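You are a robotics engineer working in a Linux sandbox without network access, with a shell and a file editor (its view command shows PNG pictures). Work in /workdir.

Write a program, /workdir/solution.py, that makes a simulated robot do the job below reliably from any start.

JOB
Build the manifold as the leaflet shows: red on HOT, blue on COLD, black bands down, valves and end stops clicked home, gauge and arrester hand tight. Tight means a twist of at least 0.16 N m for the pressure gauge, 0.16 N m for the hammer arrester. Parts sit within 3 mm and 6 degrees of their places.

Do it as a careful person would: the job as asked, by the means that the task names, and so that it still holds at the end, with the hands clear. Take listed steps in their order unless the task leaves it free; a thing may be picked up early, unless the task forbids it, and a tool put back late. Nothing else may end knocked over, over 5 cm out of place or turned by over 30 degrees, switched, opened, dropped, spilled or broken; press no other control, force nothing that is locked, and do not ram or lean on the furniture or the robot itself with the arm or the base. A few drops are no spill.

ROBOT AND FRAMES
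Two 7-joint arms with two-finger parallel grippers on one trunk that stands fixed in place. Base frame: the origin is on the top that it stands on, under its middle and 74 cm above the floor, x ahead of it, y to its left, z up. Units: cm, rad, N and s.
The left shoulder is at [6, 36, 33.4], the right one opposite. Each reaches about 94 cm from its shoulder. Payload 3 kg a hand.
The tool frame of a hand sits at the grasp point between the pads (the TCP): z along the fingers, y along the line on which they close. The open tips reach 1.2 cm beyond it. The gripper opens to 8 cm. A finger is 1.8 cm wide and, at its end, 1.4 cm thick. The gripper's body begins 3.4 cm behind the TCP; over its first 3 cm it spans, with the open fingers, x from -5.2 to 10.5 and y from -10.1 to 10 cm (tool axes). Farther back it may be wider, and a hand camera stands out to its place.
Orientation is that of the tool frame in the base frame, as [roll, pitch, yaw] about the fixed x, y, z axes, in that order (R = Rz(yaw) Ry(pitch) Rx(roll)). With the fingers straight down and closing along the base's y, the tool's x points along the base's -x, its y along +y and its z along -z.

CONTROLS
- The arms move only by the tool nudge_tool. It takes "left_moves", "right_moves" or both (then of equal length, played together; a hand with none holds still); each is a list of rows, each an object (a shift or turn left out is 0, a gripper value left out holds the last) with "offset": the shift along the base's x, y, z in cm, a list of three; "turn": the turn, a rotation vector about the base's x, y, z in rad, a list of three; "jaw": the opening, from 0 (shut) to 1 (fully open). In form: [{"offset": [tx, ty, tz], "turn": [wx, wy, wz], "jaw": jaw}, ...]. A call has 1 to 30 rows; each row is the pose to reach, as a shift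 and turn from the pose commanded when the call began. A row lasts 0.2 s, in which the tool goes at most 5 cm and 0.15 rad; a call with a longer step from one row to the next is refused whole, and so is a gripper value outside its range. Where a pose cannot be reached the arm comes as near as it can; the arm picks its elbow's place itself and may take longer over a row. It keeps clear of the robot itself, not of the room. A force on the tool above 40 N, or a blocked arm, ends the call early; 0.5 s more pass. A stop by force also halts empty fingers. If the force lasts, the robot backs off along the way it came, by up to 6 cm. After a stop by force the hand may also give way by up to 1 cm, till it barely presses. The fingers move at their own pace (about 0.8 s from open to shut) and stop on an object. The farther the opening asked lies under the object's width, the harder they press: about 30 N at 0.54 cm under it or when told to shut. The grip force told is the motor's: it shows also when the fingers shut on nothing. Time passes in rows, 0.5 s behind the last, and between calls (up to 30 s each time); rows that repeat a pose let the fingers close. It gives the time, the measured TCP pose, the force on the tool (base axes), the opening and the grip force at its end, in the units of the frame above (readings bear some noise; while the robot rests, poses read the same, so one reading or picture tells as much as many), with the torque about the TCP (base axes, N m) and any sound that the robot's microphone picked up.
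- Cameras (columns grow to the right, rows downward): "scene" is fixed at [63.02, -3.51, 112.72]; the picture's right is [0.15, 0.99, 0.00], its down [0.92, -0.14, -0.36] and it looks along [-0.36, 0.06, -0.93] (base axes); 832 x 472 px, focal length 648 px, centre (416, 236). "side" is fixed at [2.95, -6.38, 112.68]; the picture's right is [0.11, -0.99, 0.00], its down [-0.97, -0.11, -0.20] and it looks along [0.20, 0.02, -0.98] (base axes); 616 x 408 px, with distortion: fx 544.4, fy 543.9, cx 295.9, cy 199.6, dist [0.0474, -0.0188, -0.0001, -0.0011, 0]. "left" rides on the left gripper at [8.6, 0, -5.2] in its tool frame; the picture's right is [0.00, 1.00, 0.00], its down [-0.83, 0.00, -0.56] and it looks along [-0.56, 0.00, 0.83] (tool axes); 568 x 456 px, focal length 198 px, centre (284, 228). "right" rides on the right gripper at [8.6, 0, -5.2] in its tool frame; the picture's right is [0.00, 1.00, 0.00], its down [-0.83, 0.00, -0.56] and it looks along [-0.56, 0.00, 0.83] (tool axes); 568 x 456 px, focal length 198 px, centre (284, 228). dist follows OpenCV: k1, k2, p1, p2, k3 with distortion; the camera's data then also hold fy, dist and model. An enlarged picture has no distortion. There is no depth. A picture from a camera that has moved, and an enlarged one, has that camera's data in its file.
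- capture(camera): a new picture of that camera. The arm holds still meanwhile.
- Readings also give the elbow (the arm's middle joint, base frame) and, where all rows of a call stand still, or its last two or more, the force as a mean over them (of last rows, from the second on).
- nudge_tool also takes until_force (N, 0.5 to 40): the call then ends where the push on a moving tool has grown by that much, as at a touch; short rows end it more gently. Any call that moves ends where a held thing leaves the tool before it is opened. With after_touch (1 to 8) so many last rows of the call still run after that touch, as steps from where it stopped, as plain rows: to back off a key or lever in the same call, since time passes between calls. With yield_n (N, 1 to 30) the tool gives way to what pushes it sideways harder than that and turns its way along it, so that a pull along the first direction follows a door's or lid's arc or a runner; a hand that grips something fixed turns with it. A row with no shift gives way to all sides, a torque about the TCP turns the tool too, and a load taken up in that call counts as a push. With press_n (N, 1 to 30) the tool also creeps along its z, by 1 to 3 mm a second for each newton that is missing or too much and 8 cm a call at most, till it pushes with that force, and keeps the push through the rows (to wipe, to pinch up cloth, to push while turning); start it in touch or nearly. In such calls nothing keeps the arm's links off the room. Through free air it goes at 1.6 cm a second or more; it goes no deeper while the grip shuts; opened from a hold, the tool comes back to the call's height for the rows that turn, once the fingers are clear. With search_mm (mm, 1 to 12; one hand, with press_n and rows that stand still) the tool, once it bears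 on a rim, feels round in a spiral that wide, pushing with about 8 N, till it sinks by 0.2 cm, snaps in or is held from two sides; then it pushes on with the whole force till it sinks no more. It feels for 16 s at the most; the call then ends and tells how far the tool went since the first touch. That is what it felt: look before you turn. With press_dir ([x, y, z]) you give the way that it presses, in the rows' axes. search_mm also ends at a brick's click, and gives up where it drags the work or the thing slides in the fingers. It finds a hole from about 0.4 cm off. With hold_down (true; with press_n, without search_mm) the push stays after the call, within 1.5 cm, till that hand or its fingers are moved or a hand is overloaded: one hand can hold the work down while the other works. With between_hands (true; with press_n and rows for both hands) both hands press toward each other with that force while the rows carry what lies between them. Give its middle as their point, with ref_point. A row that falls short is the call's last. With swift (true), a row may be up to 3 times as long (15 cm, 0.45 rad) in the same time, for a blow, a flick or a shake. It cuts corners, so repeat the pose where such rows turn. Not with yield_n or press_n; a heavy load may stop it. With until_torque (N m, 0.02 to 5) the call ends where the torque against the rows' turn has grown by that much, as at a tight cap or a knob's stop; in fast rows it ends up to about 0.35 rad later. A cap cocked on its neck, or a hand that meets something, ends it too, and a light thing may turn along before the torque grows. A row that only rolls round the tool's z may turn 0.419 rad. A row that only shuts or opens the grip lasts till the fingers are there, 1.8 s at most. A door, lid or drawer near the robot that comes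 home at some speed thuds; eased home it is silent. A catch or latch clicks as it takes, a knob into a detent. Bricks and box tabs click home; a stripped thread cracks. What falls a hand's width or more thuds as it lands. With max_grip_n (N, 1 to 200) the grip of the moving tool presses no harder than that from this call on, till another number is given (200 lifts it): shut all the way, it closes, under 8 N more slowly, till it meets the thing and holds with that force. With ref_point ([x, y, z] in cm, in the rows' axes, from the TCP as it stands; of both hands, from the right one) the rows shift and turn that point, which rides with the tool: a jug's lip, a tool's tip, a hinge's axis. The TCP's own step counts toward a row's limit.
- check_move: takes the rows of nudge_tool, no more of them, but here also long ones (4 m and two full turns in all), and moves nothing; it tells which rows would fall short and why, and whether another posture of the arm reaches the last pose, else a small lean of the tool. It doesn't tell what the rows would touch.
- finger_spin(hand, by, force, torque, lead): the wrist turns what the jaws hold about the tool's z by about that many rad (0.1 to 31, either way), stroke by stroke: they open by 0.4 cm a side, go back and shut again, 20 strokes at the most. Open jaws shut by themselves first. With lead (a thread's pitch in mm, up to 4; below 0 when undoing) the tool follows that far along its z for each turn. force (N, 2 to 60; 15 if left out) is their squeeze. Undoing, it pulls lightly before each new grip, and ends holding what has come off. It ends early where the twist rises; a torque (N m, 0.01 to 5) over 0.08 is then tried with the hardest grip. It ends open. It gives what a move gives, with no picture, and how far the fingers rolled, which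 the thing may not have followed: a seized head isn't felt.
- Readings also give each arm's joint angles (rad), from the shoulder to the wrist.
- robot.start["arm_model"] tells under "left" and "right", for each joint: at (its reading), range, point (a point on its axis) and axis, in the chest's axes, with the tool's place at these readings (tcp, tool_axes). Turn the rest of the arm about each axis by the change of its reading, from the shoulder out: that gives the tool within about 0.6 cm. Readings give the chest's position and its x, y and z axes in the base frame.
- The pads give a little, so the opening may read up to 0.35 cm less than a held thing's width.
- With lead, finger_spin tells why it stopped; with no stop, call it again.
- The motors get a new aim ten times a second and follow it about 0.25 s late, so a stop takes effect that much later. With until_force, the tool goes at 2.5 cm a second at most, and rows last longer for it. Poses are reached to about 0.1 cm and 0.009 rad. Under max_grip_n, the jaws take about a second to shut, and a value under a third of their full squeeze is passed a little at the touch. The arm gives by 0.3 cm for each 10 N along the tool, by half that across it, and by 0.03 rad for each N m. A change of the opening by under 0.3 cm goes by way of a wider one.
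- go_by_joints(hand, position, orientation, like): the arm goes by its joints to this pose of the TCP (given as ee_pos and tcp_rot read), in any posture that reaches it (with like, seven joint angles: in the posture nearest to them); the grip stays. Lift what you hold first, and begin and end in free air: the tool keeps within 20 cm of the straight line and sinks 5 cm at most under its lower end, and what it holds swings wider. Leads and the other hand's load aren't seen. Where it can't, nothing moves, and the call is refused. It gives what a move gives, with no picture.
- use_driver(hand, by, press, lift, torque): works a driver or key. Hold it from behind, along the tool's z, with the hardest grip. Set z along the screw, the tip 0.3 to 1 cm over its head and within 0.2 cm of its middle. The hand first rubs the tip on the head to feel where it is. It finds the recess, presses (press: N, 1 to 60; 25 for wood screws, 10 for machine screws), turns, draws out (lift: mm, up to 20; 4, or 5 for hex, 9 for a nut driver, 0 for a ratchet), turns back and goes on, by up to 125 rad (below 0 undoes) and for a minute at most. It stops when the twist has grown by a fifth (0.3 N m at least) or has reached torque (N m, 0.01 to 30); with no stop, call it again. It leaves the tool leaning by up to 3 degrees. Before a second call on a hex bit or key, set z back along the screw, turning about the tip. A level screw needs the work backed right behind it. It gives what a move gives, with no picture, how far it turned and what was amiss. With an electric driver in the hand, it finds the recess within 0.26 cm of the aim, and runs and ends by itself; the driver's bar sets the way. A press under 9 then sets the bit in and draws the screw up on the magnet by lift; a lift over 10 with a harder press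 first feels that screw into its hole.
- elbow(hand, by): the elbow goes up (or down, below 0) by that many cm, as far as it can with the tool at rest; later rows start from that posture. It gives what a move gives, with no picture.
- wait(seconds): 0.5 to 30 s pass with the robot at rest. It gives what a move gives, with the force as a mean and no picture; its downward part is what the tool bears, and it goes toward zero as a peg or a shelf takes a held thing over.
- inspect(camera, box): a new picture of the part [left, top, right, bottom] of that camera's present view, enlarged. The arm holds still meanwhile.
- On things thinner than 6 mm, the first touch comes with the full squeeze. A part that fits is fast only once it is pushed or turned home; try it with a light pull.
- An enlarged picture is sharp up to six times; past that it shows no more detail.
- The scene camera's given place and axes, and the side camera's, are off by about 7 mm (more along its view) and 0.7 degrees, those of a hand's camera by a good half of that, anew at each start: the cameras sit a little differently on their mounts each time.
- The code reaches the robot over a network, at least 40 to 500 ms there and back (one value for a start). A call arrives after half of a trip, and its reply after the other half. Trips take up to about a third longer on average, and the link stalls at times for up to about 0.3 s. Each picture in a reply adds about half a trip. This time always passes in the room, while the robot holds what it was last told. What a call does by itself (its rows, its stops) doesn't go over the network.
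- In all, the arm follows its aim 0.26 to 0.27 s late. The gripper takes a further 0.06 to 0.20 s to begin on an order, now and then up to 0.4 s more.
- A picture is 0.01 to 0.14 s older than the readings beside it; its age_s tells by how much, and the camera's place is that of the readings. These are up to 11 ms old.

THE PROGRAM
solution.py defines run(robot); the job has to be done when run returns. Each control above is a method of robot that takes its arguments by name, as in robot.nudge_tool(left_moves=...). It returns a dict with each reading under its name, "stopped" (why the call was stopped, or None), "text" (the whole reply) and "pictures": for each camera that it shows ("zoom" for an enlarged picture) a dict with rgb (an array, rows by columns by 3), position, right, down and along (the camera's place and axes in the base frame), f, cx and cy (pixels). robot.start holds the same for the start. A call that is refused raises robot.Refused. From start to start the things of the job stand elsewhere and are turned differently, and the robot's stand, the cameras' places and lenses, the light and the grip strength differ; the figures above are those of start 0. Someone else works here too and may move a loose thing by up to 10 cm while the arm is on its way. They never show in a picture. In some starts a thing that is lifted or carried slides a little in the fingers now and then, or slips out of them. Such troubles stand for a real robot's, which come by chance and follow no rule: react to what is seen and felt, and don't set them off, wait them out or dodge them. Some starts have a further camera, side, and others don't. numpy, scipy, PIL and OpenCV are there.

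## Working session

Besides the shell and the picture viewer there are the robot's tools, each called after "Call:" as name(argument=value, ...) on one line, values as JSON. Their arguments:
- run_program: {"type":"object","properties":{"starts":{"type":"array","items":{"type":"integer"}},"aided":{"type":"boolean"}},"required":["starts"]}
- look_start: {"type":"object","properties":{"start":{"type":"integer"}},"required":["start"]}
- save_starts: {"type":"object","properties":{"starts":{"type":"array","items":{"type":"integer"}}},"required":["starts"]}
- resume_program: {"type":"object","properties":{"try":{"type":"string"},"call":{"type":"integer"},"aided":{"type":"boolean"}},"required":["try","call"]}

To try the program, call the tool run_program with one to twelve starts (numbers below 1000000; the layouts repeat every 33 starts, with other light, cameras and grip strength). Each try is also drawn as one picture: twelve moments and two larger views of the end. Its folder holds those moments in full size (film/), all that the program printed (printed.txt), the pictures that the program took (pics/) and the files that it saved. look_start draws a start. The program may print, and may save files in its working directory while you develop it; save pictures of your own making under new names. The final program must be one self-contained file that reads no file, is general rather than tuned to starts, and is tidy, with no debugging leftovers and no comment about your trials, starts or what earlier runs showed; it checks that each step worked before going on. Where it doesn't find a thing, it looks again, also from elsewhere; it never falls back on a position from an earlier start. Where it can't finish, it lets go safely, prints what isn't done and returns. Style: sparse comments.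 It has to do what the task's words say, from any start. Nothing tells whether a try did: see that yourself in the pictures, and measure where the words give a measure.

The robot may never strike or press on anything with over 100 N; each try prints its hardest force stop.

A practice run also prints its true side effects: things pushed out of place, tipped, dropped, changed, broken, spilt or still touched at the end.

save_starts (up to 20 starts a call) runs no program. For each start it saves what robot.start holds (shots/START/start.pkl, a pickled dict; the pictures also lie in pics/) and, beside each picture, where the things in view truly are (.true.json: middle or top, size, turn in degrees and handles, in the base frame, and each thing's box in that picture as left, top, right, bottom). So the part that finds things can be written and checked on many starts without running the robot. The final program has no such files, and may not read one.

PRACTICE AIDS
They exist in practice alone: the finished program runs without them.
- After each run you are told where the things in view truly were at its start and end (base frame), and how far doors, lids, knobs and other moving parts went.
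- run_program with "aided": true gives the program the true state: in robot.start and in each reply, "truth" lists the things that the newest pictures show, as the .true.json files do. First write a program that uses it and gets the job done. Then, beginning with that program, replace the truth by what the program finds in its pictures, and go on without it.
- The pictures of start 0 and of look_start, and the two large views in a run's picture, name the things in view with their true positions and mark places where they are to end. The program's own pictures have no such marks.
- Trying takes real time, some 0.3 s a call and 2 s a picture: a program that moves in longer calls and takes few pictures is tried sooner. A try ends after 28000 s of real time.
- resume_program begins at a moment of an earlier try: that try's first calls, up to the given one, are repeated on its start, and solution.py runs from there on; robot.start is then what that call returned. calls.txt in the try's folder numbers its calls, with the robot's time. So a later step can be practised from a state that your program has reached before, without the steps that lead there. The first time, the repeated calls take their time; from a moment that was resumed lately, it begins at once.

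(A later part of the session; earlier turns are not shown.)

```bash
cd /workdir; cp -r src src_048; cut -c1-330 runs/048_start332/log.txt | head -120
```

```text
[57 71] board 37.51,-1.48,0.00 -0.0006 -0.14,0.04,0.45,-0.52,0.14,0.19 0.28,0.05,-0.37,0.80,0.32,0.58
[108 135]   joints left 0.05,-0.85,0.89,2.87,0.26,1.15,-1.23 27.54,19.48,24.03 y-1.75 l0.45 roll -0.11
[114 140] search 37.51,-1.48,0.00 60 views 0 23 [1, 1, 6, 6, 6] missing []
[116 157] GRASP left gau(48.97,23.57,0.90 m0.88) y-1.13 l0.00 cost 0.1 open 6.2
[126 171]   held gau(-0.07,0.00,4.34 ax 0.01,0.00,-1.00 m0.98) w 4.84
[132 177]   joints left -0.13,-0.35,0.96,2.84,0.55,0.58,-0.93 32.72,12.90,15.61 y-1.25 l0.00 roll 0.24
[134 177]   hold v26 True d -0.08,0.01,0.07 -0.03,-0.01,-0.00 m0.93 y-1.25 l0.00
[142 189]   touch 32.62,12.83,7.60 F 0.11,2.08,-7.27
[144 192]   stopped: stopped in row 2 (left hand): the force on the tool passed its limit at 40 N (the readings are from after the stop); the commanded pose is now the mea
[145 194]   stopped: stopped in row 1 (left hand): the force on the tool passed its limit at 40 N (the readings are from after the stop); the commanded pose is now the mea
[146 196]   stopped: stopped in row 1 (left hand): the force on the tool passed its limit at 40 N (the readings are from after the stop); the commanded pose is now the mea
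[147 197]   stopped: stopped in row 1 (left hand): the force on the tool passed its limit at 40 N (the readings are from after the stop); the commanded pose is now the mea
[148 199]   stopped: stopped in row 1 (left hand): the force on the tool passed its limit at 40 N (the readings are from after the stop); the commanded pose is now the mea
[149 200]   stopped: stopped in row 1 (left hand): the force on the tool passed its limit at 40 N (the readings are from after the stop); the commanded pose is now the mea
[150 201]   stopped: stopped in row 1 (left hand): the force on the tool passed its limit at 40 N (the readings are from after the stop); the commanded pose is now the mea
[151 203]   stopped: stopped in row 1 (left hand): the force on the tool passed its limit at 40 N (the readings are from after the stop); the commanded pose is now the mea
[152 205]   stopped: stopped in row 1 (left hand): the force on the tool passed its limit at 40 N (the readings are from after the stop); the commanded pose is now the mea
[153 206]   stopped: stopped in row 1 (left hand): the force on the tool passed its limit at 40 N (the readings are from after the stop); the commanded pose is now the mea
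[154 208]   stopped: stopped in row 1 (left hand): the force on the tool passed its limit at 40 N (the readings are from after the stop); the commanded pose is now the mea
[154 208]   caught True 32.43,12.99,7.43 F 1.71,3.18,-3.77 1.81,1.08,-6.07
[154 208]   insert gauge on COLD True -2.05,1.07,-0.66
[158 214] PRINT gauge on COLD: the gauge slipped out of the fingers
[163 221]   joints left -0.05,-0.51,1.14,2.56,0.07,1.03,-1.14 28.73,4.85,24.05 y-2.09 l0.45 roll -0.21
[172 232]   joints left -0.12,-0.99,0.88,2.77,0.75,1.25,0.18 28.70,12.80,28.01 y-0.00 l0.00 roll 1.58
[173 232] inspect v29 gauge on COLD False d -1.98,0.39,0.52 r 0.42,-1.17,0.00 m0.95
[174 232] GRASP left gau(30.80,13.23,7.62 m0.95) y-1.57 l0.00 cost 0.8 open 6.2
[185 249]   held gau(-0.02,0.00,4.28 ax -0.01,-0.00,-1.00 m0.94) w 4.95
[186 251]   stopped: stopped in row 6 (left hand): the force on the tool passed its limit at 40 N (the readings are from after the stop); the commanded pose is now the mea
[187 253]   stopped: stopped in row 1 (left hand): the force on the tool passed its limit at 40 N (the readings are from after the stop); the commanded pose is now the mea
[188 255]   stopped: stopped in row 1 (left hand): the force on the tool passed its limit at 40 N (the readings are from after the stop); the commanded pose is now the mea
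[189 257]   stopped: stopped in row 1 (left hand): the force on the tool passed its limit at 40 N (the readings are from after the stop); the commanded pose is now the mea
[190 259]   stopped: stopped in row 1 (left hand): the force on the tool passed its limit at 40 N (the readings are from after the stop); the commanded pose is now the mea
[191 260]   stopped: stopped in row 1 (left hand): the force on the tool passed its limit at 40 N (the readings are from after the stop); the commanded pose is now the mea
[192 262]   stopped: stopped in row 1 (left hand): the force on the tool passed its limit at 40 N (the readings are from after the stop); the commanded pose is now the mea
[193 264]   stopped: stopped in row 1 (left hand): the force on the tool passed its limit at 40 N (the readings are from after the stop); the commanded pose is now the mea
[197 269]   caught False 30.88,13.31,7.57 F 2.40,-0.80,-6.40 0.25,-1.77,-4.93
[199 273] PRINT gauge on COLD: the gauge slipped out of the fingers
[208 286]   joints left -1.41,-0.52,1.97,1.82,0.40,1.58,-0.28 44.68,0.81,28.05 y-0.69 l0.44 roll 0.83
[213 291]   joints left -1.47,1.01,2.10,2.65,-0.85,1.30,-1.20 36.70,16.87,28.00 y-2.44 l-0.00 roll -1.10
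[214 291] inspect v34 gauge on COLD False None
[218 299]   joints left -2.30,0.81,2.29,2.21,-0.58,1.55,0.19 45.09,49.97,44.40 y-0.00 l0.01 roll 0.44
[218 299]   unwind left -2.30,0.81,2.29,2.21,-0.58,1.55,0.19
[219 304]    -> -0.36,-0.46,0.02,2.25,0.00,1.35,-0.35
[222 309]   joints left 0.11,-0.83,0.88,2.84,0.72,1.04,0.73 25.46,9.93,24.02 y0.35 l0.00 roll 2.07
[232 319] search 29.39,14.07,2.00 14 views 35 3 [0, 1, 6, 7, 7] rval(36.55,24.97,0.90 m0.74) bval(29.03,25.01,0.90 m0.77) rris(38.54,11.03,0.90 m0.51) end(41.66,11.62,3.69 ax -0.53,0.84,0.08 m0.49) missing ['gauge on COLD']
[264 378]   unwind left 0.18,-0.51,-0.42,2.24,-0.21,1.38,-0.16
[265 380]    -> -0.36,-0.46,0.02,2.25,0.01,1.35,-0.35
[292 410] search 37.51,-1.48,0.00 60 views 38 12 [0, 1, 6, 6, 6] missing ['gauge on COLD']
[295 438]   unwind right 0.25,-0.53,-0.48,2.24,-0.24,1.38,-0.13
[296 440]    -> -0.36,-0.46,0.01,2.25,0.01,1.35,-0.36
[308 454] inspect v52 gauge on COLD False None
[341 494]   joints right 0.26,-0.39,0.85,2.44,0.27,1.44,-0.14 19.49,-3.59,27.97 y1.05 l0.45 roll -0.90
[345 498]   joints right 0.37,-0.84,0.83,2.87,0.69,1.04,0.25 19.50,-7.54,23.98 y0.35 l0.00 roll -1.56
[349 504]   joints right -0.66,-0.35,0.87,2.58,0.37,0.83,0.97 47.65,-27.61,24.01 y-1.05 l-0.00 roll -2.03
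[365 529] search 37.51,-1.48,0.00 60 views 53 12 [0, 1, 6, 6, 7] end(39.66,18.73,3.53 m0.47) missing ['gauge on COLD']
[372 557]   joints left -0.17,-0.98,1.01,2.81,0.87,1.18,0.13 28.72,12.75,24.03 y-0.00 l0.00 roll 1.58
[376 560]   joints left -0.38,-0.90,1.17,2.65,0.91,1.16,0.46 32.66,8.82,24.03 y0.35 l0.00 roll 1.93
[382 568] inspect v67 gauge on COLD False None
[431 625]   joints right -0.61,-0.29,1.17,2.30,0.04,1.35,-0.57 41.55,-15.52,27.90 y1.05 l0.45 roll -0.31
[436 629] search 37.51,-1.48,0.00 60 views 68 12 [0, 1, 6, 6, 6] missing ['gauge on COLD']
[439 652]   unwind right -0.91,-0.53,0.46,2.25,0.23,1.38,-0.56
[440 653]    -> -0.37,-0.46,0.02,2.25,0.01,1.35,-0.35
[452 664] inspect v82 gauge on COLD False None
[474 696]   joints left -0.14,0.52,0.85,1.80,-0.45,1.03,-1.90 58.53,-0.55,23.99 y-2.79 l-0.00 roll -1.40
[478 699]   joints left -0.16,0.56,0.98,1.83,-0.53,1.04,-2.46 54.49,-4.53,23.99 y2.80 l-0.00 roll -2.01
[483 708]   unwind left -1.19,-0.61,0.66,2.23,0.37,1.43,-0.69
[484 710]    -> -0.36,-0.46,0.02,2.25,0.01,1.35,-0.36
[488 716]   joints right 0.25,-0.39,0.85,2.44,0.28,1.44,-0.15 19.52,-3.59,27.99 y1.04 l0.45 roll -0.90
[511 744] search 37.51,-1.48,0.00 60 views 83 12 [0, 1, 6, 6, 7] end(29.57,17.86,2.80 m0.46) missing ['gauge on COLD']
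[511 744] PRINT Stopped: no gauge is in sight and in reach
[515 768] PRINT Not done: gauge on COLD, arrester on HOT, valve 1 on HOT, valve 2 on HOT, valve 3 on HOT, valve 1 on COLD, valve 2 on COLD, valve 3 on COLD, riser 1 on HOT, riser 2 on HOT, riser 3 on HOT, riser 1 on COLD, riser 2 on COLD, riser 3 on COLD, end stop 1 on HOT, end stop 2 on HOT, end stop 3 on HOT, end stop 1 on COL
[515 768] end
```

View /workdir/runs/048_start332/film.png

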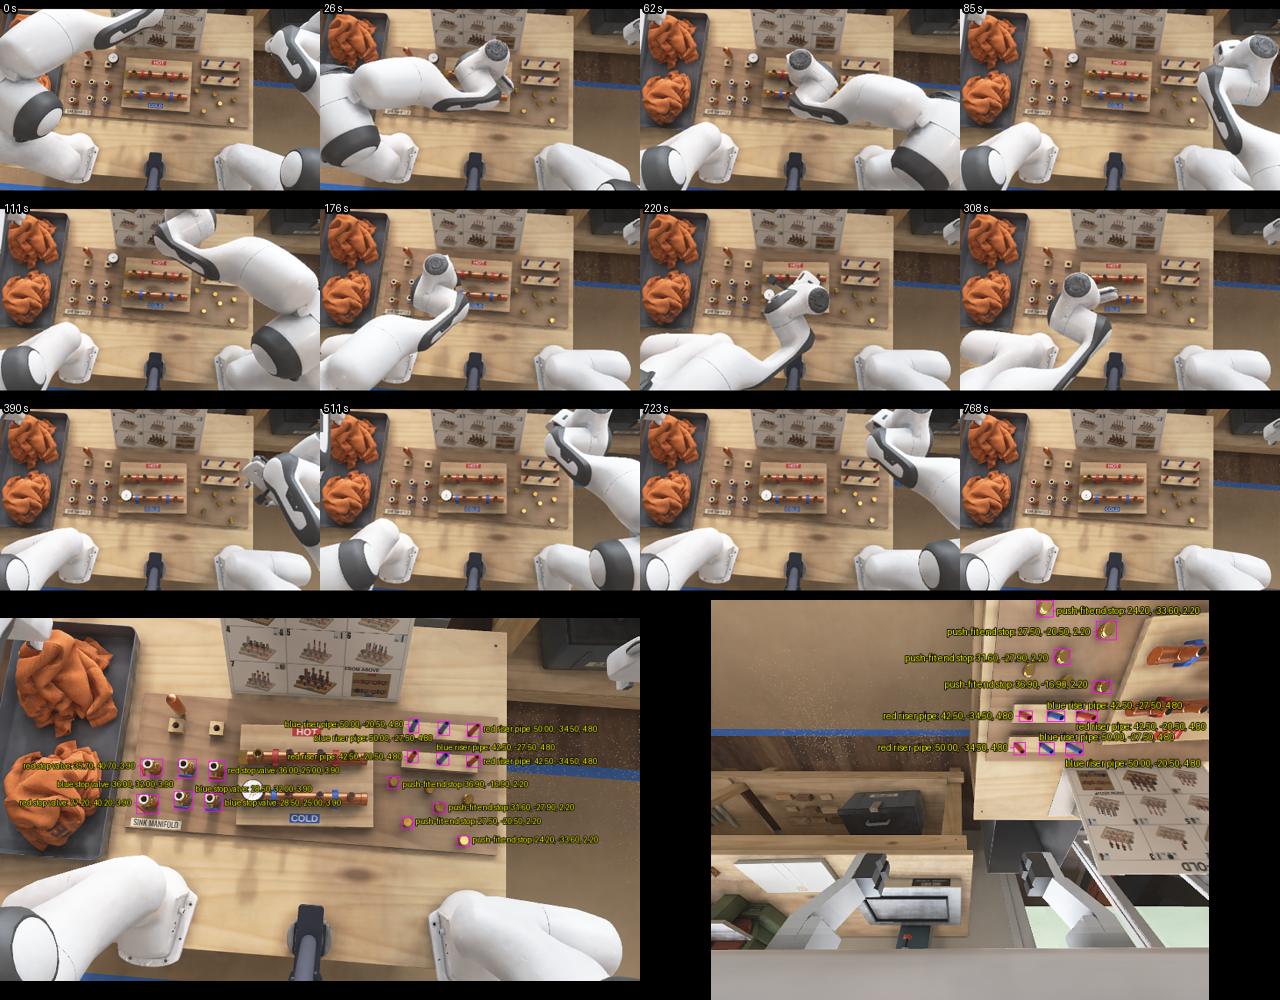

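```bash
cd /workdir; sed -n 134,160p runs/048_start332/calls.txt | cut -c1-400; ls runs/048_start332 | head -20
```

```text
134 177.4 s inspect
135 179.5 s nudge_tool
136 180.8 s nudge_tool
137 182.0 s nudge_tool
138 183.3 s nudge_tool
139 184.5 s nudge_tool
140 185.8 s nudge_tool
141 187.1 s nudge_tool
142 189.4 s nudge_tool
143 191.1 s nudge_tool
144 192.2 s nudge_tool
145 193.5 s nudge_tool
146 195.7 s nudge_tool
147 197.4 s nudge_tool
148 199.1 s nudge_tool
149 200.3 s nudge_tool
150 201.4 s nudge_tool
151 203.1 s nudge_tool
152 204.8 s nudge_tool
153 206.0 s nudge_tool
154 207.7 s nudge_tool
155 210.0 s nudge_tool
156 211.2 s nudge_tool
157 212.5 s nudge_tool
158 214.3 s nudge_tool
159 216.2 s nudge_tool
160 217.9 s nudge_tool
calls.txt
film
film.png
log.txt
pics
printed.txt
solution.py
views.pkl
```

```bash
cd /workdir; cut -c1-360 runs/048_start341/log.txt | grep -v "joints\|unwind\|->" | sed -n 18,80p
```

```text
[231 616]   stopped: the twist at the wrist rose to the torque asked for
[240 627]   tight True 37.25,12.92,14.54 -0.02,-0.04,0.02,0.01,0.00,0.13,0.17,0.17,0.23,0.24,0.24,0.02
[255 643]   track -0.01,0.06,0.00 -0.0002
[255 643] inspect v33 gauge on COLD True d 0.01,-0.00,0.00 r 0.16,-0.63,0.00 m0.99
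[255 643] inspect v33 arrester on HOT True d 0.09,0.06,-0.15 r 0.74,-1.53,-0.00 m0.81
[257 646] GRASP left rval(31.42,39.02,0.90 m0.73) y-0.61 l0.45 cost 1.8 open 3.7
[268 661]   held rval(-2.42,-0.00,5.02 ax 0.43,0.00,-0.90 m0.87) w 2.35
[276 669]   hold v37 True d -0.07,0.00,0.24 -0.41,0.50,0.80 m0.71 y-0.62 l0.44
[280 676]   touch 37.22,5.60,9.55 F -0.39,-0.59,-0.42
[299 700]   insert valve 1 on HOT True 0.04,-0.05,-0.06
[302 703] GRASP left rval(34.40,25.51,0.90 m0.76) y0.52 l0.30 cost 1.6 open 3.7
[312 718]   held rval(-1.70,0.00,5.33 ax 0.30,-0.00,-0.95 m0.99) w 2.34
[316 722]   stopped: stopped in row 5 (left hand): the held thing left the tool; the commanded pose is now the measured one
[316 722] PRINT valve 2 on HOT: the valve slipped out of the fingers
[330 738] search 34.34,25.53,2.00 14 views 40 3 [0, 0, 5, 6, 6] rval(32.32,20.95,2.66 ax 0.95,-0.30,-0.12 m0.73) bval(24.00,25.00,0.90 m0.87) bval(31.48,32.02,0.90 m0.83) bval(23.97,31.98,0.90 m0.86) missing []
[332 742] GRASP left rval(23.95,38.98,0.90 m0.76) y-0.26 l0.75 cost 4.0 open 3.7
[343 757]   held rval(-3.81,-0.00,4.22 ax 0.68,0.00,-0.74 m0.90) w 2.28
[351 764]   hold v46 True d -0.03,0.01,-0.03 0.58,-0.46,-0.62 m0.79 y-0.27 l0.74
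[359 776]   touch 37.28,-1.36,9.70 F -0.64,0.50,-0.38
[378 800]   insert valve 2 on HOT True -0.00,0.05,0.14
[393 821]   track -0.04,0.01,0.00 0.0034
[393 821] inspect v49 valve 3 on HOT False None
[452 897] search 32.49,-1.50,0.00 60 views 50 12 [0, 0, 4, 6, 6] rval(32.34,20.97,2.62 ax 0.94,-0.32,-0.09 m0.75) missing []
[464 915] inspect v64 valve 3 on HOT False None
[522 989] search 32.49,-1.50,0.00 60 views 65 12 [0, 0, 4, 6, 6] rval(32.32,20.99,2.65 ax 0.94,-0.31,-0.11 m0.73) missing []
[536 1014]   track 0.04,-0.03,-0.00 0.0022
[536 1014] inspect v79 valve 3 on HOT False None
[598 1102] search 32.49,-1.50,0.00 60 views 80 12 [0, 0, 4, 6, 6] rval(32.34,20.98,2.56 ax 0.95,-0.32,-0.09 m0.70) missing []
[598 1102] PRINT Stopped: no valve is in sight and in reach
[601 1115] PRINT Not done: valve 3 on HOT, valve 1 on COLD, valve 2 on COLD, valve 3 on COLD, riser 1 on HOT, riser 2 on HOT, riser 3 on HOT, riser 1 on COLD, riser 2 on COLD, riser 3 on COLD, end stop 1 on HOT, end stop 2 on HOT, end stop 3 on HOT, end stop 1 on COLD, end stop 2 on COLD, end stop 3 on COLD
[601 1115] end
```

```bash
cd /workdir; cut -c1-300 runs/048_start340/log.txt | grep -v "joints\|unwind\|->" | grep -n "stopped\|track\|PRINT\|search\|insert\|set_down\|put" | head -120
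```

```text
2:[119 153] search 32.50,-1.49,0.00 60 views 0 23 [1, 1, 6, 6, 6] missing []
4:[131 187]   stopped: stopped in row 3 (left hand): the held thing left the tool; the commanded pose is now the measured one
6:[139 194]   track 0.05,-0.01,-0.00 -0.0008
10:[161 224]   insert gauge on COLD True -0.42,0.32,0.42
11:[185 252]   track -0.51,0.78,-0.00 0.0229
15:[202 274]   stopped: stopped in row 3 (left hand): the force on the tool passed its limit at 40 N (the readings are from after the stop); the commanded pose is now the mea
17:[213 289]   stopped: stopped in row 3 (left hand): the force on the tool passed its limit at 40 N (the readings are from after the stop); the commanded pose is now the mea
18:[214 290]   stopped: stopped in row 1 (left hand): the force on the tool passed its limit at 40 N (the readings are from after the stop); the commanded pose is now the mea
19:[226 460]   stopped: the twist at the wrist rose to the torque asked for
21:[237 475]   track -0.62,0.96,0.00 0.0277
24:[259 502]   track 0.13,0.08,-0.00 0.0369
29:[279 541]   insert arrester on HOT True -0.72,0.87,0.47
30:[283 619]   stopped: the twist at the wrist rose to the torque asked for
32:[318 739]   stopped: the twist at the wrist rose to the torque asked for
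34:[351 830]   stopped: the twist at the wrist rose to the torque asked for
36:[361 842]   track -0.70,0.58,-0.00 0.0579
37:[375 855]   track 0.20,0.02,-0.00 0.0754
43:[422 915]   insert valve 1 on HOT True -0.01,-0.03,-0.11
46:[444 945]   track -0.03,0.05,0.00 0.0756
49:[464 971]   insert valve 2 on HOT True -0.01,-0.07,0.10
52:[485 1001]   track 0.04,-0.01,-0.00 0.0773
54:[512 1035]   insert valve 3 on HOT True 0.02,-0.09,-0.13
66:[580 1132]   stopped: stopped in row 4 (left hand): the held thing left the tool; the commanded pose is now the measured one
67:[580 1132] PRINT valve 1 on COLD: the valve slipped out of the fingers
68:[596 1149] search 31.41,32.07,2.00 14 views 61 3 [0, 0, 3, 6, 7] bval(24.01,24.86,0.90 m0.85) bval(24.02,31.91,0.90 m0.87) bval(32.33,31.05,0.90 m0.85) missing []
73:[646 1216]   insert valve 1 on COLD True 0.02,-0.02,0.20
78:[693 1275]   insert valve 2 on COLD True 0.04,0.02,-0.05
81:[710 1298]   stopped: stopped in row 4 (left hand): the held thing left the tool; the commanded pose is now the measured one
83:[710 1298] PRINT valve 3 on COLD: the valve slipped out of the fingers
84:[727 1320] search 24.66,24.73,2.00 14 views 74 3 [0, 0, 1, 6, 7] bval(24.99,24.65,0.90 m0.83) end(25.15,16.82,4.87 ax -0.13,0.99,-0.04 m0.52) missing []
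89:[775 1384]   insert valve 3 on COLD True 0.01,0.03,0.01
90:[790 1401]   track 0.01,0.05,-0.00 0.0783
98:[831 1459]   insert riser 1 on HOT True -0.01,-0.03,-0.04
104:[871 1512]   insert riser 2 on HOT True -0.04,-0.02,0.02
110:[912 1566]   insert riser 3 on HOT True -0.01,-0.03,0.09
118:[965 1630]   insert riser 1 on COLD True 0.09,-0.11,0.13
124:[1004 1681]   insert riser 2 on COLD True 0.08,0.04,0.02
129:[1040 1730]   insert riser 3 on COLD True -0.02,-0.02,0.19
136:[1098 1808]   insert end stop 1 on HOT True -0.18,0.16,-0.11
139:[1117 1837] PRINT end stop 2 on HOT: the end stop slipped out of the fingers
140:[1136 1863] search 27.18,-25.86,2.00 14 views 113 3 [0, 0, 0, 0, 6] end(27.44,-26.05,0.90 m0.90) end(30.54,-17.80,0.90 m0.83) end(17.69,-23.55,0.90 m0.79) missing []
143:[1150 1884] PRINT end stop 2 on HOT: the end stop slipped out of the fingers
144:[1170 1910] search 27.60,-26.00,2.00 14 views 118 3 [0, 0, 0, 0, 6] end(30.54,-17.70,0.90 m0.83) end(17.61,-23.52,0.90 m0.80) end(27.36,-25.86,0.90 m0.98) missing []
148:[1206 1957]   insert end stop 2 on HOT True -0.11,0.15,-0.01
152:[1250 2017]   insert end stop 3 on HOT True 0.09,0.13,-0.00
155:[1267 2039]   stopped: stopped in row 6 (right hand): the held thing left the tool; the commanded pose is now the measured one
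156:[1267 2039] PRINT end stop 1 on COLD: the end stop slipped out of the fingers
157:[1284 2058] search 11.89,-14.12,2.00 14 views 129 3 [0, 0, 0, 0, 4] end(17.60,-23.64,0.90 m0.74) end(15.11,-17.62,2.50 ax -0.00,0.00,-1.00 m0.74) missing []
161:[1304 2088]   insert end stop 1 on COLD False 0.77,0.72,4.65
162:[1304 2088] set_down
165:[1321 2113]   put end(26.55,-24.00,0.90 m1.00) y-1.05 l0.95
168:[1346 2147] PRINT end stop 1 on COLD: the end stop is not where it was
169:[1364 2171] search 26.55,-24.00,2.00 14 views 140 3 [0, 0, 0, 0, 4] end(17.47,-23.58,0.90 m0.82) end(25.81,-23.21,0.90 m0.75) end(15.04,-17.64,2.50 ax -0.00,0.00,-1.00 m0.64) missing []
175:[1402 2221]   insert end stop 1 on COLD True 0.05,0.17,-0.03
179:[1442 2274]   insert end stop 2 on COLD True 0.24,0.02,0.37
181:[1454 2291]   stopped: stopped in row 3 (right hand): the held thing left the tool; the commanded pose is now the measured one
183:[1456 2294]   insert end stop 3 on COLD None -11.84,-9.94,-12.35
184:[1456 2294] set_down
185:[1456 2294] PRINT end stop 3 on COLD: the right arm finds no free way
186:[1456 2294] set_down
187:[1456 2294] PRINT end stop 3 on COLD: the right arm finds no free way
188:[1456 2294] set_down
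189:[1456 2294] PRINT end stop 3 on COLD: the right arm finds no free way
190:[1456 2294] set_down
191:[1456 2294] PRINT end stop 3 on COLD: the right arm finds no free way
192:[1456 2294] set_down
193:[1456 2294] PRINT end stop 3 on COLD: the right arm finds no free way
194:[1456 2294] set_down
195:[1456 2294] PRINT end stop 3 on COLD: the right arm finds no free way
196:[1456 2294] set_down
197:[1456 2294] PRINT end stop 3 on COLD: the right arm finds no free way
198:[1456 2294] set_down
199:[1456 2294] PRINT end stop 3 on COLD: the right arm finds no free way
200:[1456 2294] set_down
201:[1456 2294] PRINT end stop 3 on COLD: the right arm finds no free way
202:[1456 2294] set_down
203:[1456 2294] PRINT end stop 3 on COLD: the right arm finds no free way
204:[1456 2294] set_down
205:[1456 2294] PRINT end stop 3 on COLD: the right arm finds no free way
206:[1456 2294] set_down
207:[1456 2294] PRINT end stop 3 on COLD: the right arm finds no free way
208:[1456 2294] set_down
209:[1456 2294] PRINT end stop 3 on COLD: the right arm finds no free way
210:[1456 2294] set_down
211:[1456 2294] PRINT end stop 3 on COLD: the right arm finds no free way
212:[1456 2294] PRINT Stopped: too much went wrong with the end stop 3 on COLD
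213:[1456 2294] set_down
214:[1456 2294] PRINT the right arm finds no free way
215:[1464 2322] PRINT Not done: end stop 3 on COLD
```

```bash
cd /workdir; cut -c1-300 runs/048_start340/log.txt | grep -v "unwind\|->" | sed -n 1,45p; echo ...; cut -c1-300 runs/048_start340/log.txt | grep -n "^\[14[45]" | head -20; echo; cut -c1-300 runs/048_start340/log.txt | awk -F'[[ ]' '$2>=1284 && $2<=1366' | grep -v joints
```

```text
[10 15]   joints left 0.00,-0.33,0.83,2.34,0.27,1.04,0.36 36.12,0.02,32.05 y-0.30 l-0.00 roll 1.36
[14 19]   joints left 0.03,-0.08,0.81,2.45,0.08,0.75,-0.17 37.69,0.79,22.04 y-0.95 l0.00 roll 0.67
[18 23]   joints left 0.14,0.12,0.83,2.31,-0.13,0.76,1.41 35.40,-6.56,21.05 y0.35 l0.00 roll 2.10
[23 29]   joints left -0.19,0.13,1.17,2.52,-0.21,0.59,-0.91 31.25,-2.80,16.05 y-2.05 l0.00 roll -0.28
[27 33]   joints left 0.04,0.06,1.20,2.41,-0.67,0.97,-0.85 27.28,-4.52,19.99 y-2.55 l0.50 roll -0.51
[58 71] board 32.50,-1.49,0.00 0.0021 -0.32,0.04,0.36,0.04,1.20,-0.50 -0.36,0.19,0.34,0.10,-0.13,0.45
[119 153] search 32.50,-1.49,0.00 60 views 0 23 [1, 1, 6, 6, 6] missing []
[121 171] GRASP left gau(46.43,23.02,0.90 m0.92) y-0.96 l0.00 cost 1.5 open 6.2
[131 187]   stopped: stopped in row 3 (left hand): the held thing left the tool; the commanded pose is now the measured one
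[132 188]   held gau(-0.07,0.00,4.31 ax -0.00,-0.00,-1.00 m0.97) w 4.96
[138 194]   joints left 0.16,-0.45,0.81,2.95,0.60,0.59,-1.19 27.71,12.83,15.59 y-1.60 l-0.00 roll 0.00
[139 194]   track 0.05,-0.01,-0.00 -0.0008
[140 194]   hold v26 True d -0.08,0.01,0.05 -0.02,0.15,0.00 m0.93 y-1.60 l-0.00
[148 207]   touch 27.53,12.82,7.59 F -6.57,1.11,4.27
[161 224]   caught True 27.50,12.85,7.56 F -5.10,2.28,3.27 -1.98,2.78,-5.23
[161 224]   insert gauge on COLD True -0.42,0.32,0.42
[174 239]   joints left 0.11,-0.59,1.10,2.61,0.16,1.08,-1.12 23.72,4.73,23.93 y-2.10 l0.45 roll -0.12
[179 245]   joints left 0.02,-1.16,0.87,2.84,0.79,1.36,0.25 23.70,12.77,27.91 y-0.00 l-0.01 roll 1.71
[185 252]   track -0.51,0.78,-0.00 0.0229
[185 252] inspect v29 gauge on COLD False d -0.02,0.01,0.56 r 0.26,-0.20,-0.00 m0.96
[186 252] GRASP left gau(27.03,13.37,7.66 m0.96) y-1.57 l0.00 cost 3.9 open 6.2
[196 266]   held gau(-0.02,0.00,4.33 ax -0.00,-0.00,-1.00 m0.98) w 4.92
[202 274]   stopped: stopped in row 3 (left hand): the force on the tool passed its limit at 40 N (the readings are from after the stop); the commanded pose is now the mea
[211 286]   caught True 27.00,13.33,7.63 F -6.73,5.00,4.63 2.01,-2.98,-6.16
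[213 289]   stopped: stopped in row 3 (left hand): the force on the tool passed its limit at 40 N (the readings are from after the stop); the commanded pose is now the mea
[214 290]   stopped: stopped in row 1 (left hand): the force on the tool passed its limit at 40 N (the readings are from after the stop); the commanded pose is now the mea
[226 460]   stopped: the twist at the wrist rose to the torque asked for
[237 475]   tight True 26.38,14.27,10.98 -0.02,-0.06,0.02,0.19,0.15,0.20,0.21,0.19,0.22,0.25,0.24,-0.01
[237 475]   track -0.62,0.96,0.00 0.0277
[241 480] GRASP left arr(48.10,36.87,0.90 m0.81) y-0.79 l0.00 cost 0.1 open 4.0
[252 496]   held arr(0.05,0.00,7.51 ax -0.00,-0.00,-1.00 m0.82) w 2.74
[259 502]   track 0.13,0.08,-0.00 0.0369
[260 502]   hold v35 True d -0.23,0.02,0.11 -0.04,-2.09,-0.00 m0.82 y-1.21 l-0.00
[268 514]   touch 36.09,14.62,8.03 F -0.46,-1.72,0.98
[269 516]   SEARCH 36.07,14.61,7.98 -1.13,-2.23,1.77
[279 541]   caught True 35.33,15.50,7.57 F 7.25,0.55,2.63 0.83,-1.25,-5.36
[279 541]   insert arrester on HOT True -0.72,0.87,0.47
[283 619]   stopped: the twist at the wrist rose to the torque asked for
[314 659]   tight False 35.28,15.20,14.77 -0.05,-0.01,0.00,0.02,0.01,-0.02,0.00,-0.01,-0.01,-0.06,0.04,0.01
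[318 739]   stopped: the twist at the wrist rose to the torque asked for
[349 779]   tight False 35.34,15.12,14.53 0.00,0.01,0.03,-0.02,0.00,-0.03,0.02,0.02,-0.01,0.02,-0.01,0.01
[351 830]   stopped: the twist at the wrist rose to the torque asked for
[361 842]   tight True 35.18,15.20,14.41 0.01,0.03,-0.01,-0.04,0.17,0.11,0.15,0.17,0.20,0.25,0.24,-0.01
[361 842]   track -0.70,0.58,-0.00 0.0579
[375 855]   track 0.20,0.02,-0.00 0.0754
...
219:[1442 2274]   insert end stop 2 on COLD True 0.24,0.02,0.37
220:[1445 2277] GRASP right end(15.04,-17.64,2.50 ax -0.00,0.00,-1.00 m0.64) y-0.26 l0.75 cost 26.1 open 3.5
221:[1454 2291]   stopped: stopped in row 3 (right hand): the held thing left the tool; the commanded pose is now the measured one
222:[1455 2292]   held end(-0.00,-0.00,-0.56 ax -0.68,-0.00,0.73 m0.96) w 2.18
223:[1456 2294]   insert end stop 3 on COLD None -11.84,-9.94,-12.35
224:[1456 2294] set_down
225:[1456 2294] PRINT end stop 3 on COLD: the right arm finds no free way
226:[1456 2294] set_down
227:[1456 2294] PRINT end stop 3 on COLD: the right arm finds no free way
228:[1456 2294] set_down
229:[1456 2294] PRINT end stop 3 on COLD: the right arm finds no free way
230:[1456 2294] set_down
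231:[1456 2294] PRINT end stop 3 on COLD: the right arm finds no free way
232:[1456 2294] set_down
233:[1456 2294] PRINT end stop 3 on COLD: the right arm finds no free way
234:[1456 2294] set_down
235:[1456 2294] PRINT end stop 3 on COLD: the right arm finds no free way
236:[1456 2294] set_down
237:[1456 2294] PRINT end stop 3 on COLD: the right arm finds no free way
238:[1456 2294] set_down

[1284 2058] search 11.89,-14.12,2.00 14 views 129 3 [0, 0, 0, 0, 4] end(17.60,-23.64,0.90 m0.74) end(15.11,-17.62,2.50 ax -0.00,0.00,-1.00 m0.74) missing []
[1286 2062] GRASP right end(22.49,-40.91,0.90 m0.79) y0.26 l0.75 cost 3.7 open 3.5
[1297 2080]   held end(-1.19,0.00,1.25 ax 0.68,0.00,-0.73 m0.94) w 2.21
[1304 2088]   hold v134 True d -0.87,0.00,-0.53 0.00,-24.52,0.00 m1.00 y1.01 l0.74
[1304 2088]   insert end stop 1 on COLD False 0.77,0.72,4.65
[1304 2088] set_down
[1311 2099]   hold v135 True d 0.19,0.00,-0.08 0.00,-0.17,0.00 m1.00 y-1.05 l0.95
[1319 2110]   touch 26.44,-23.93,0.89 F -0.77,-0.13,0.31
[1321 2113]   put end(26.55,-24.00,0.90 m1.00) y-1.05 l0.95
[1325 2119]   unwind right -1.39,-0.72,0.78,2.22,0.48,1.49,-0.79
[1326 2121]    -> -0.37,-0.46,0.02,2.25,0.01,1.35,-0.35
[1339 2138] inspect v138 riser 1 on COLD True d 0.04,-0.07,0.15 r 0.19,0.63,0.00 m0.92
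[1341 2141] GRASP right end(26.55,-24.00,0.90 m1.00) y0.96 l0.45 cost 2.4 open 3.5
[1346 2147] PRINT end stop 1 on COLD: the end stop is not where it was
[1364 2171] search 26.55,-24.00,2.00 14 views 140 3 [0, 0, 0, 0, 4] end(17.47,-23.58,0.90 m0.82) end(25.81,-23.21,0.90 m0.75) end(15.04,-17.64,2.50 ax -0.00,0.00,-1.00 m0.64) missing []
[1366 2175] GRASP right end(25.81,-23.21,0.90 m0.75) y0.96 l0.45 cost 2.4 open 3.5
```

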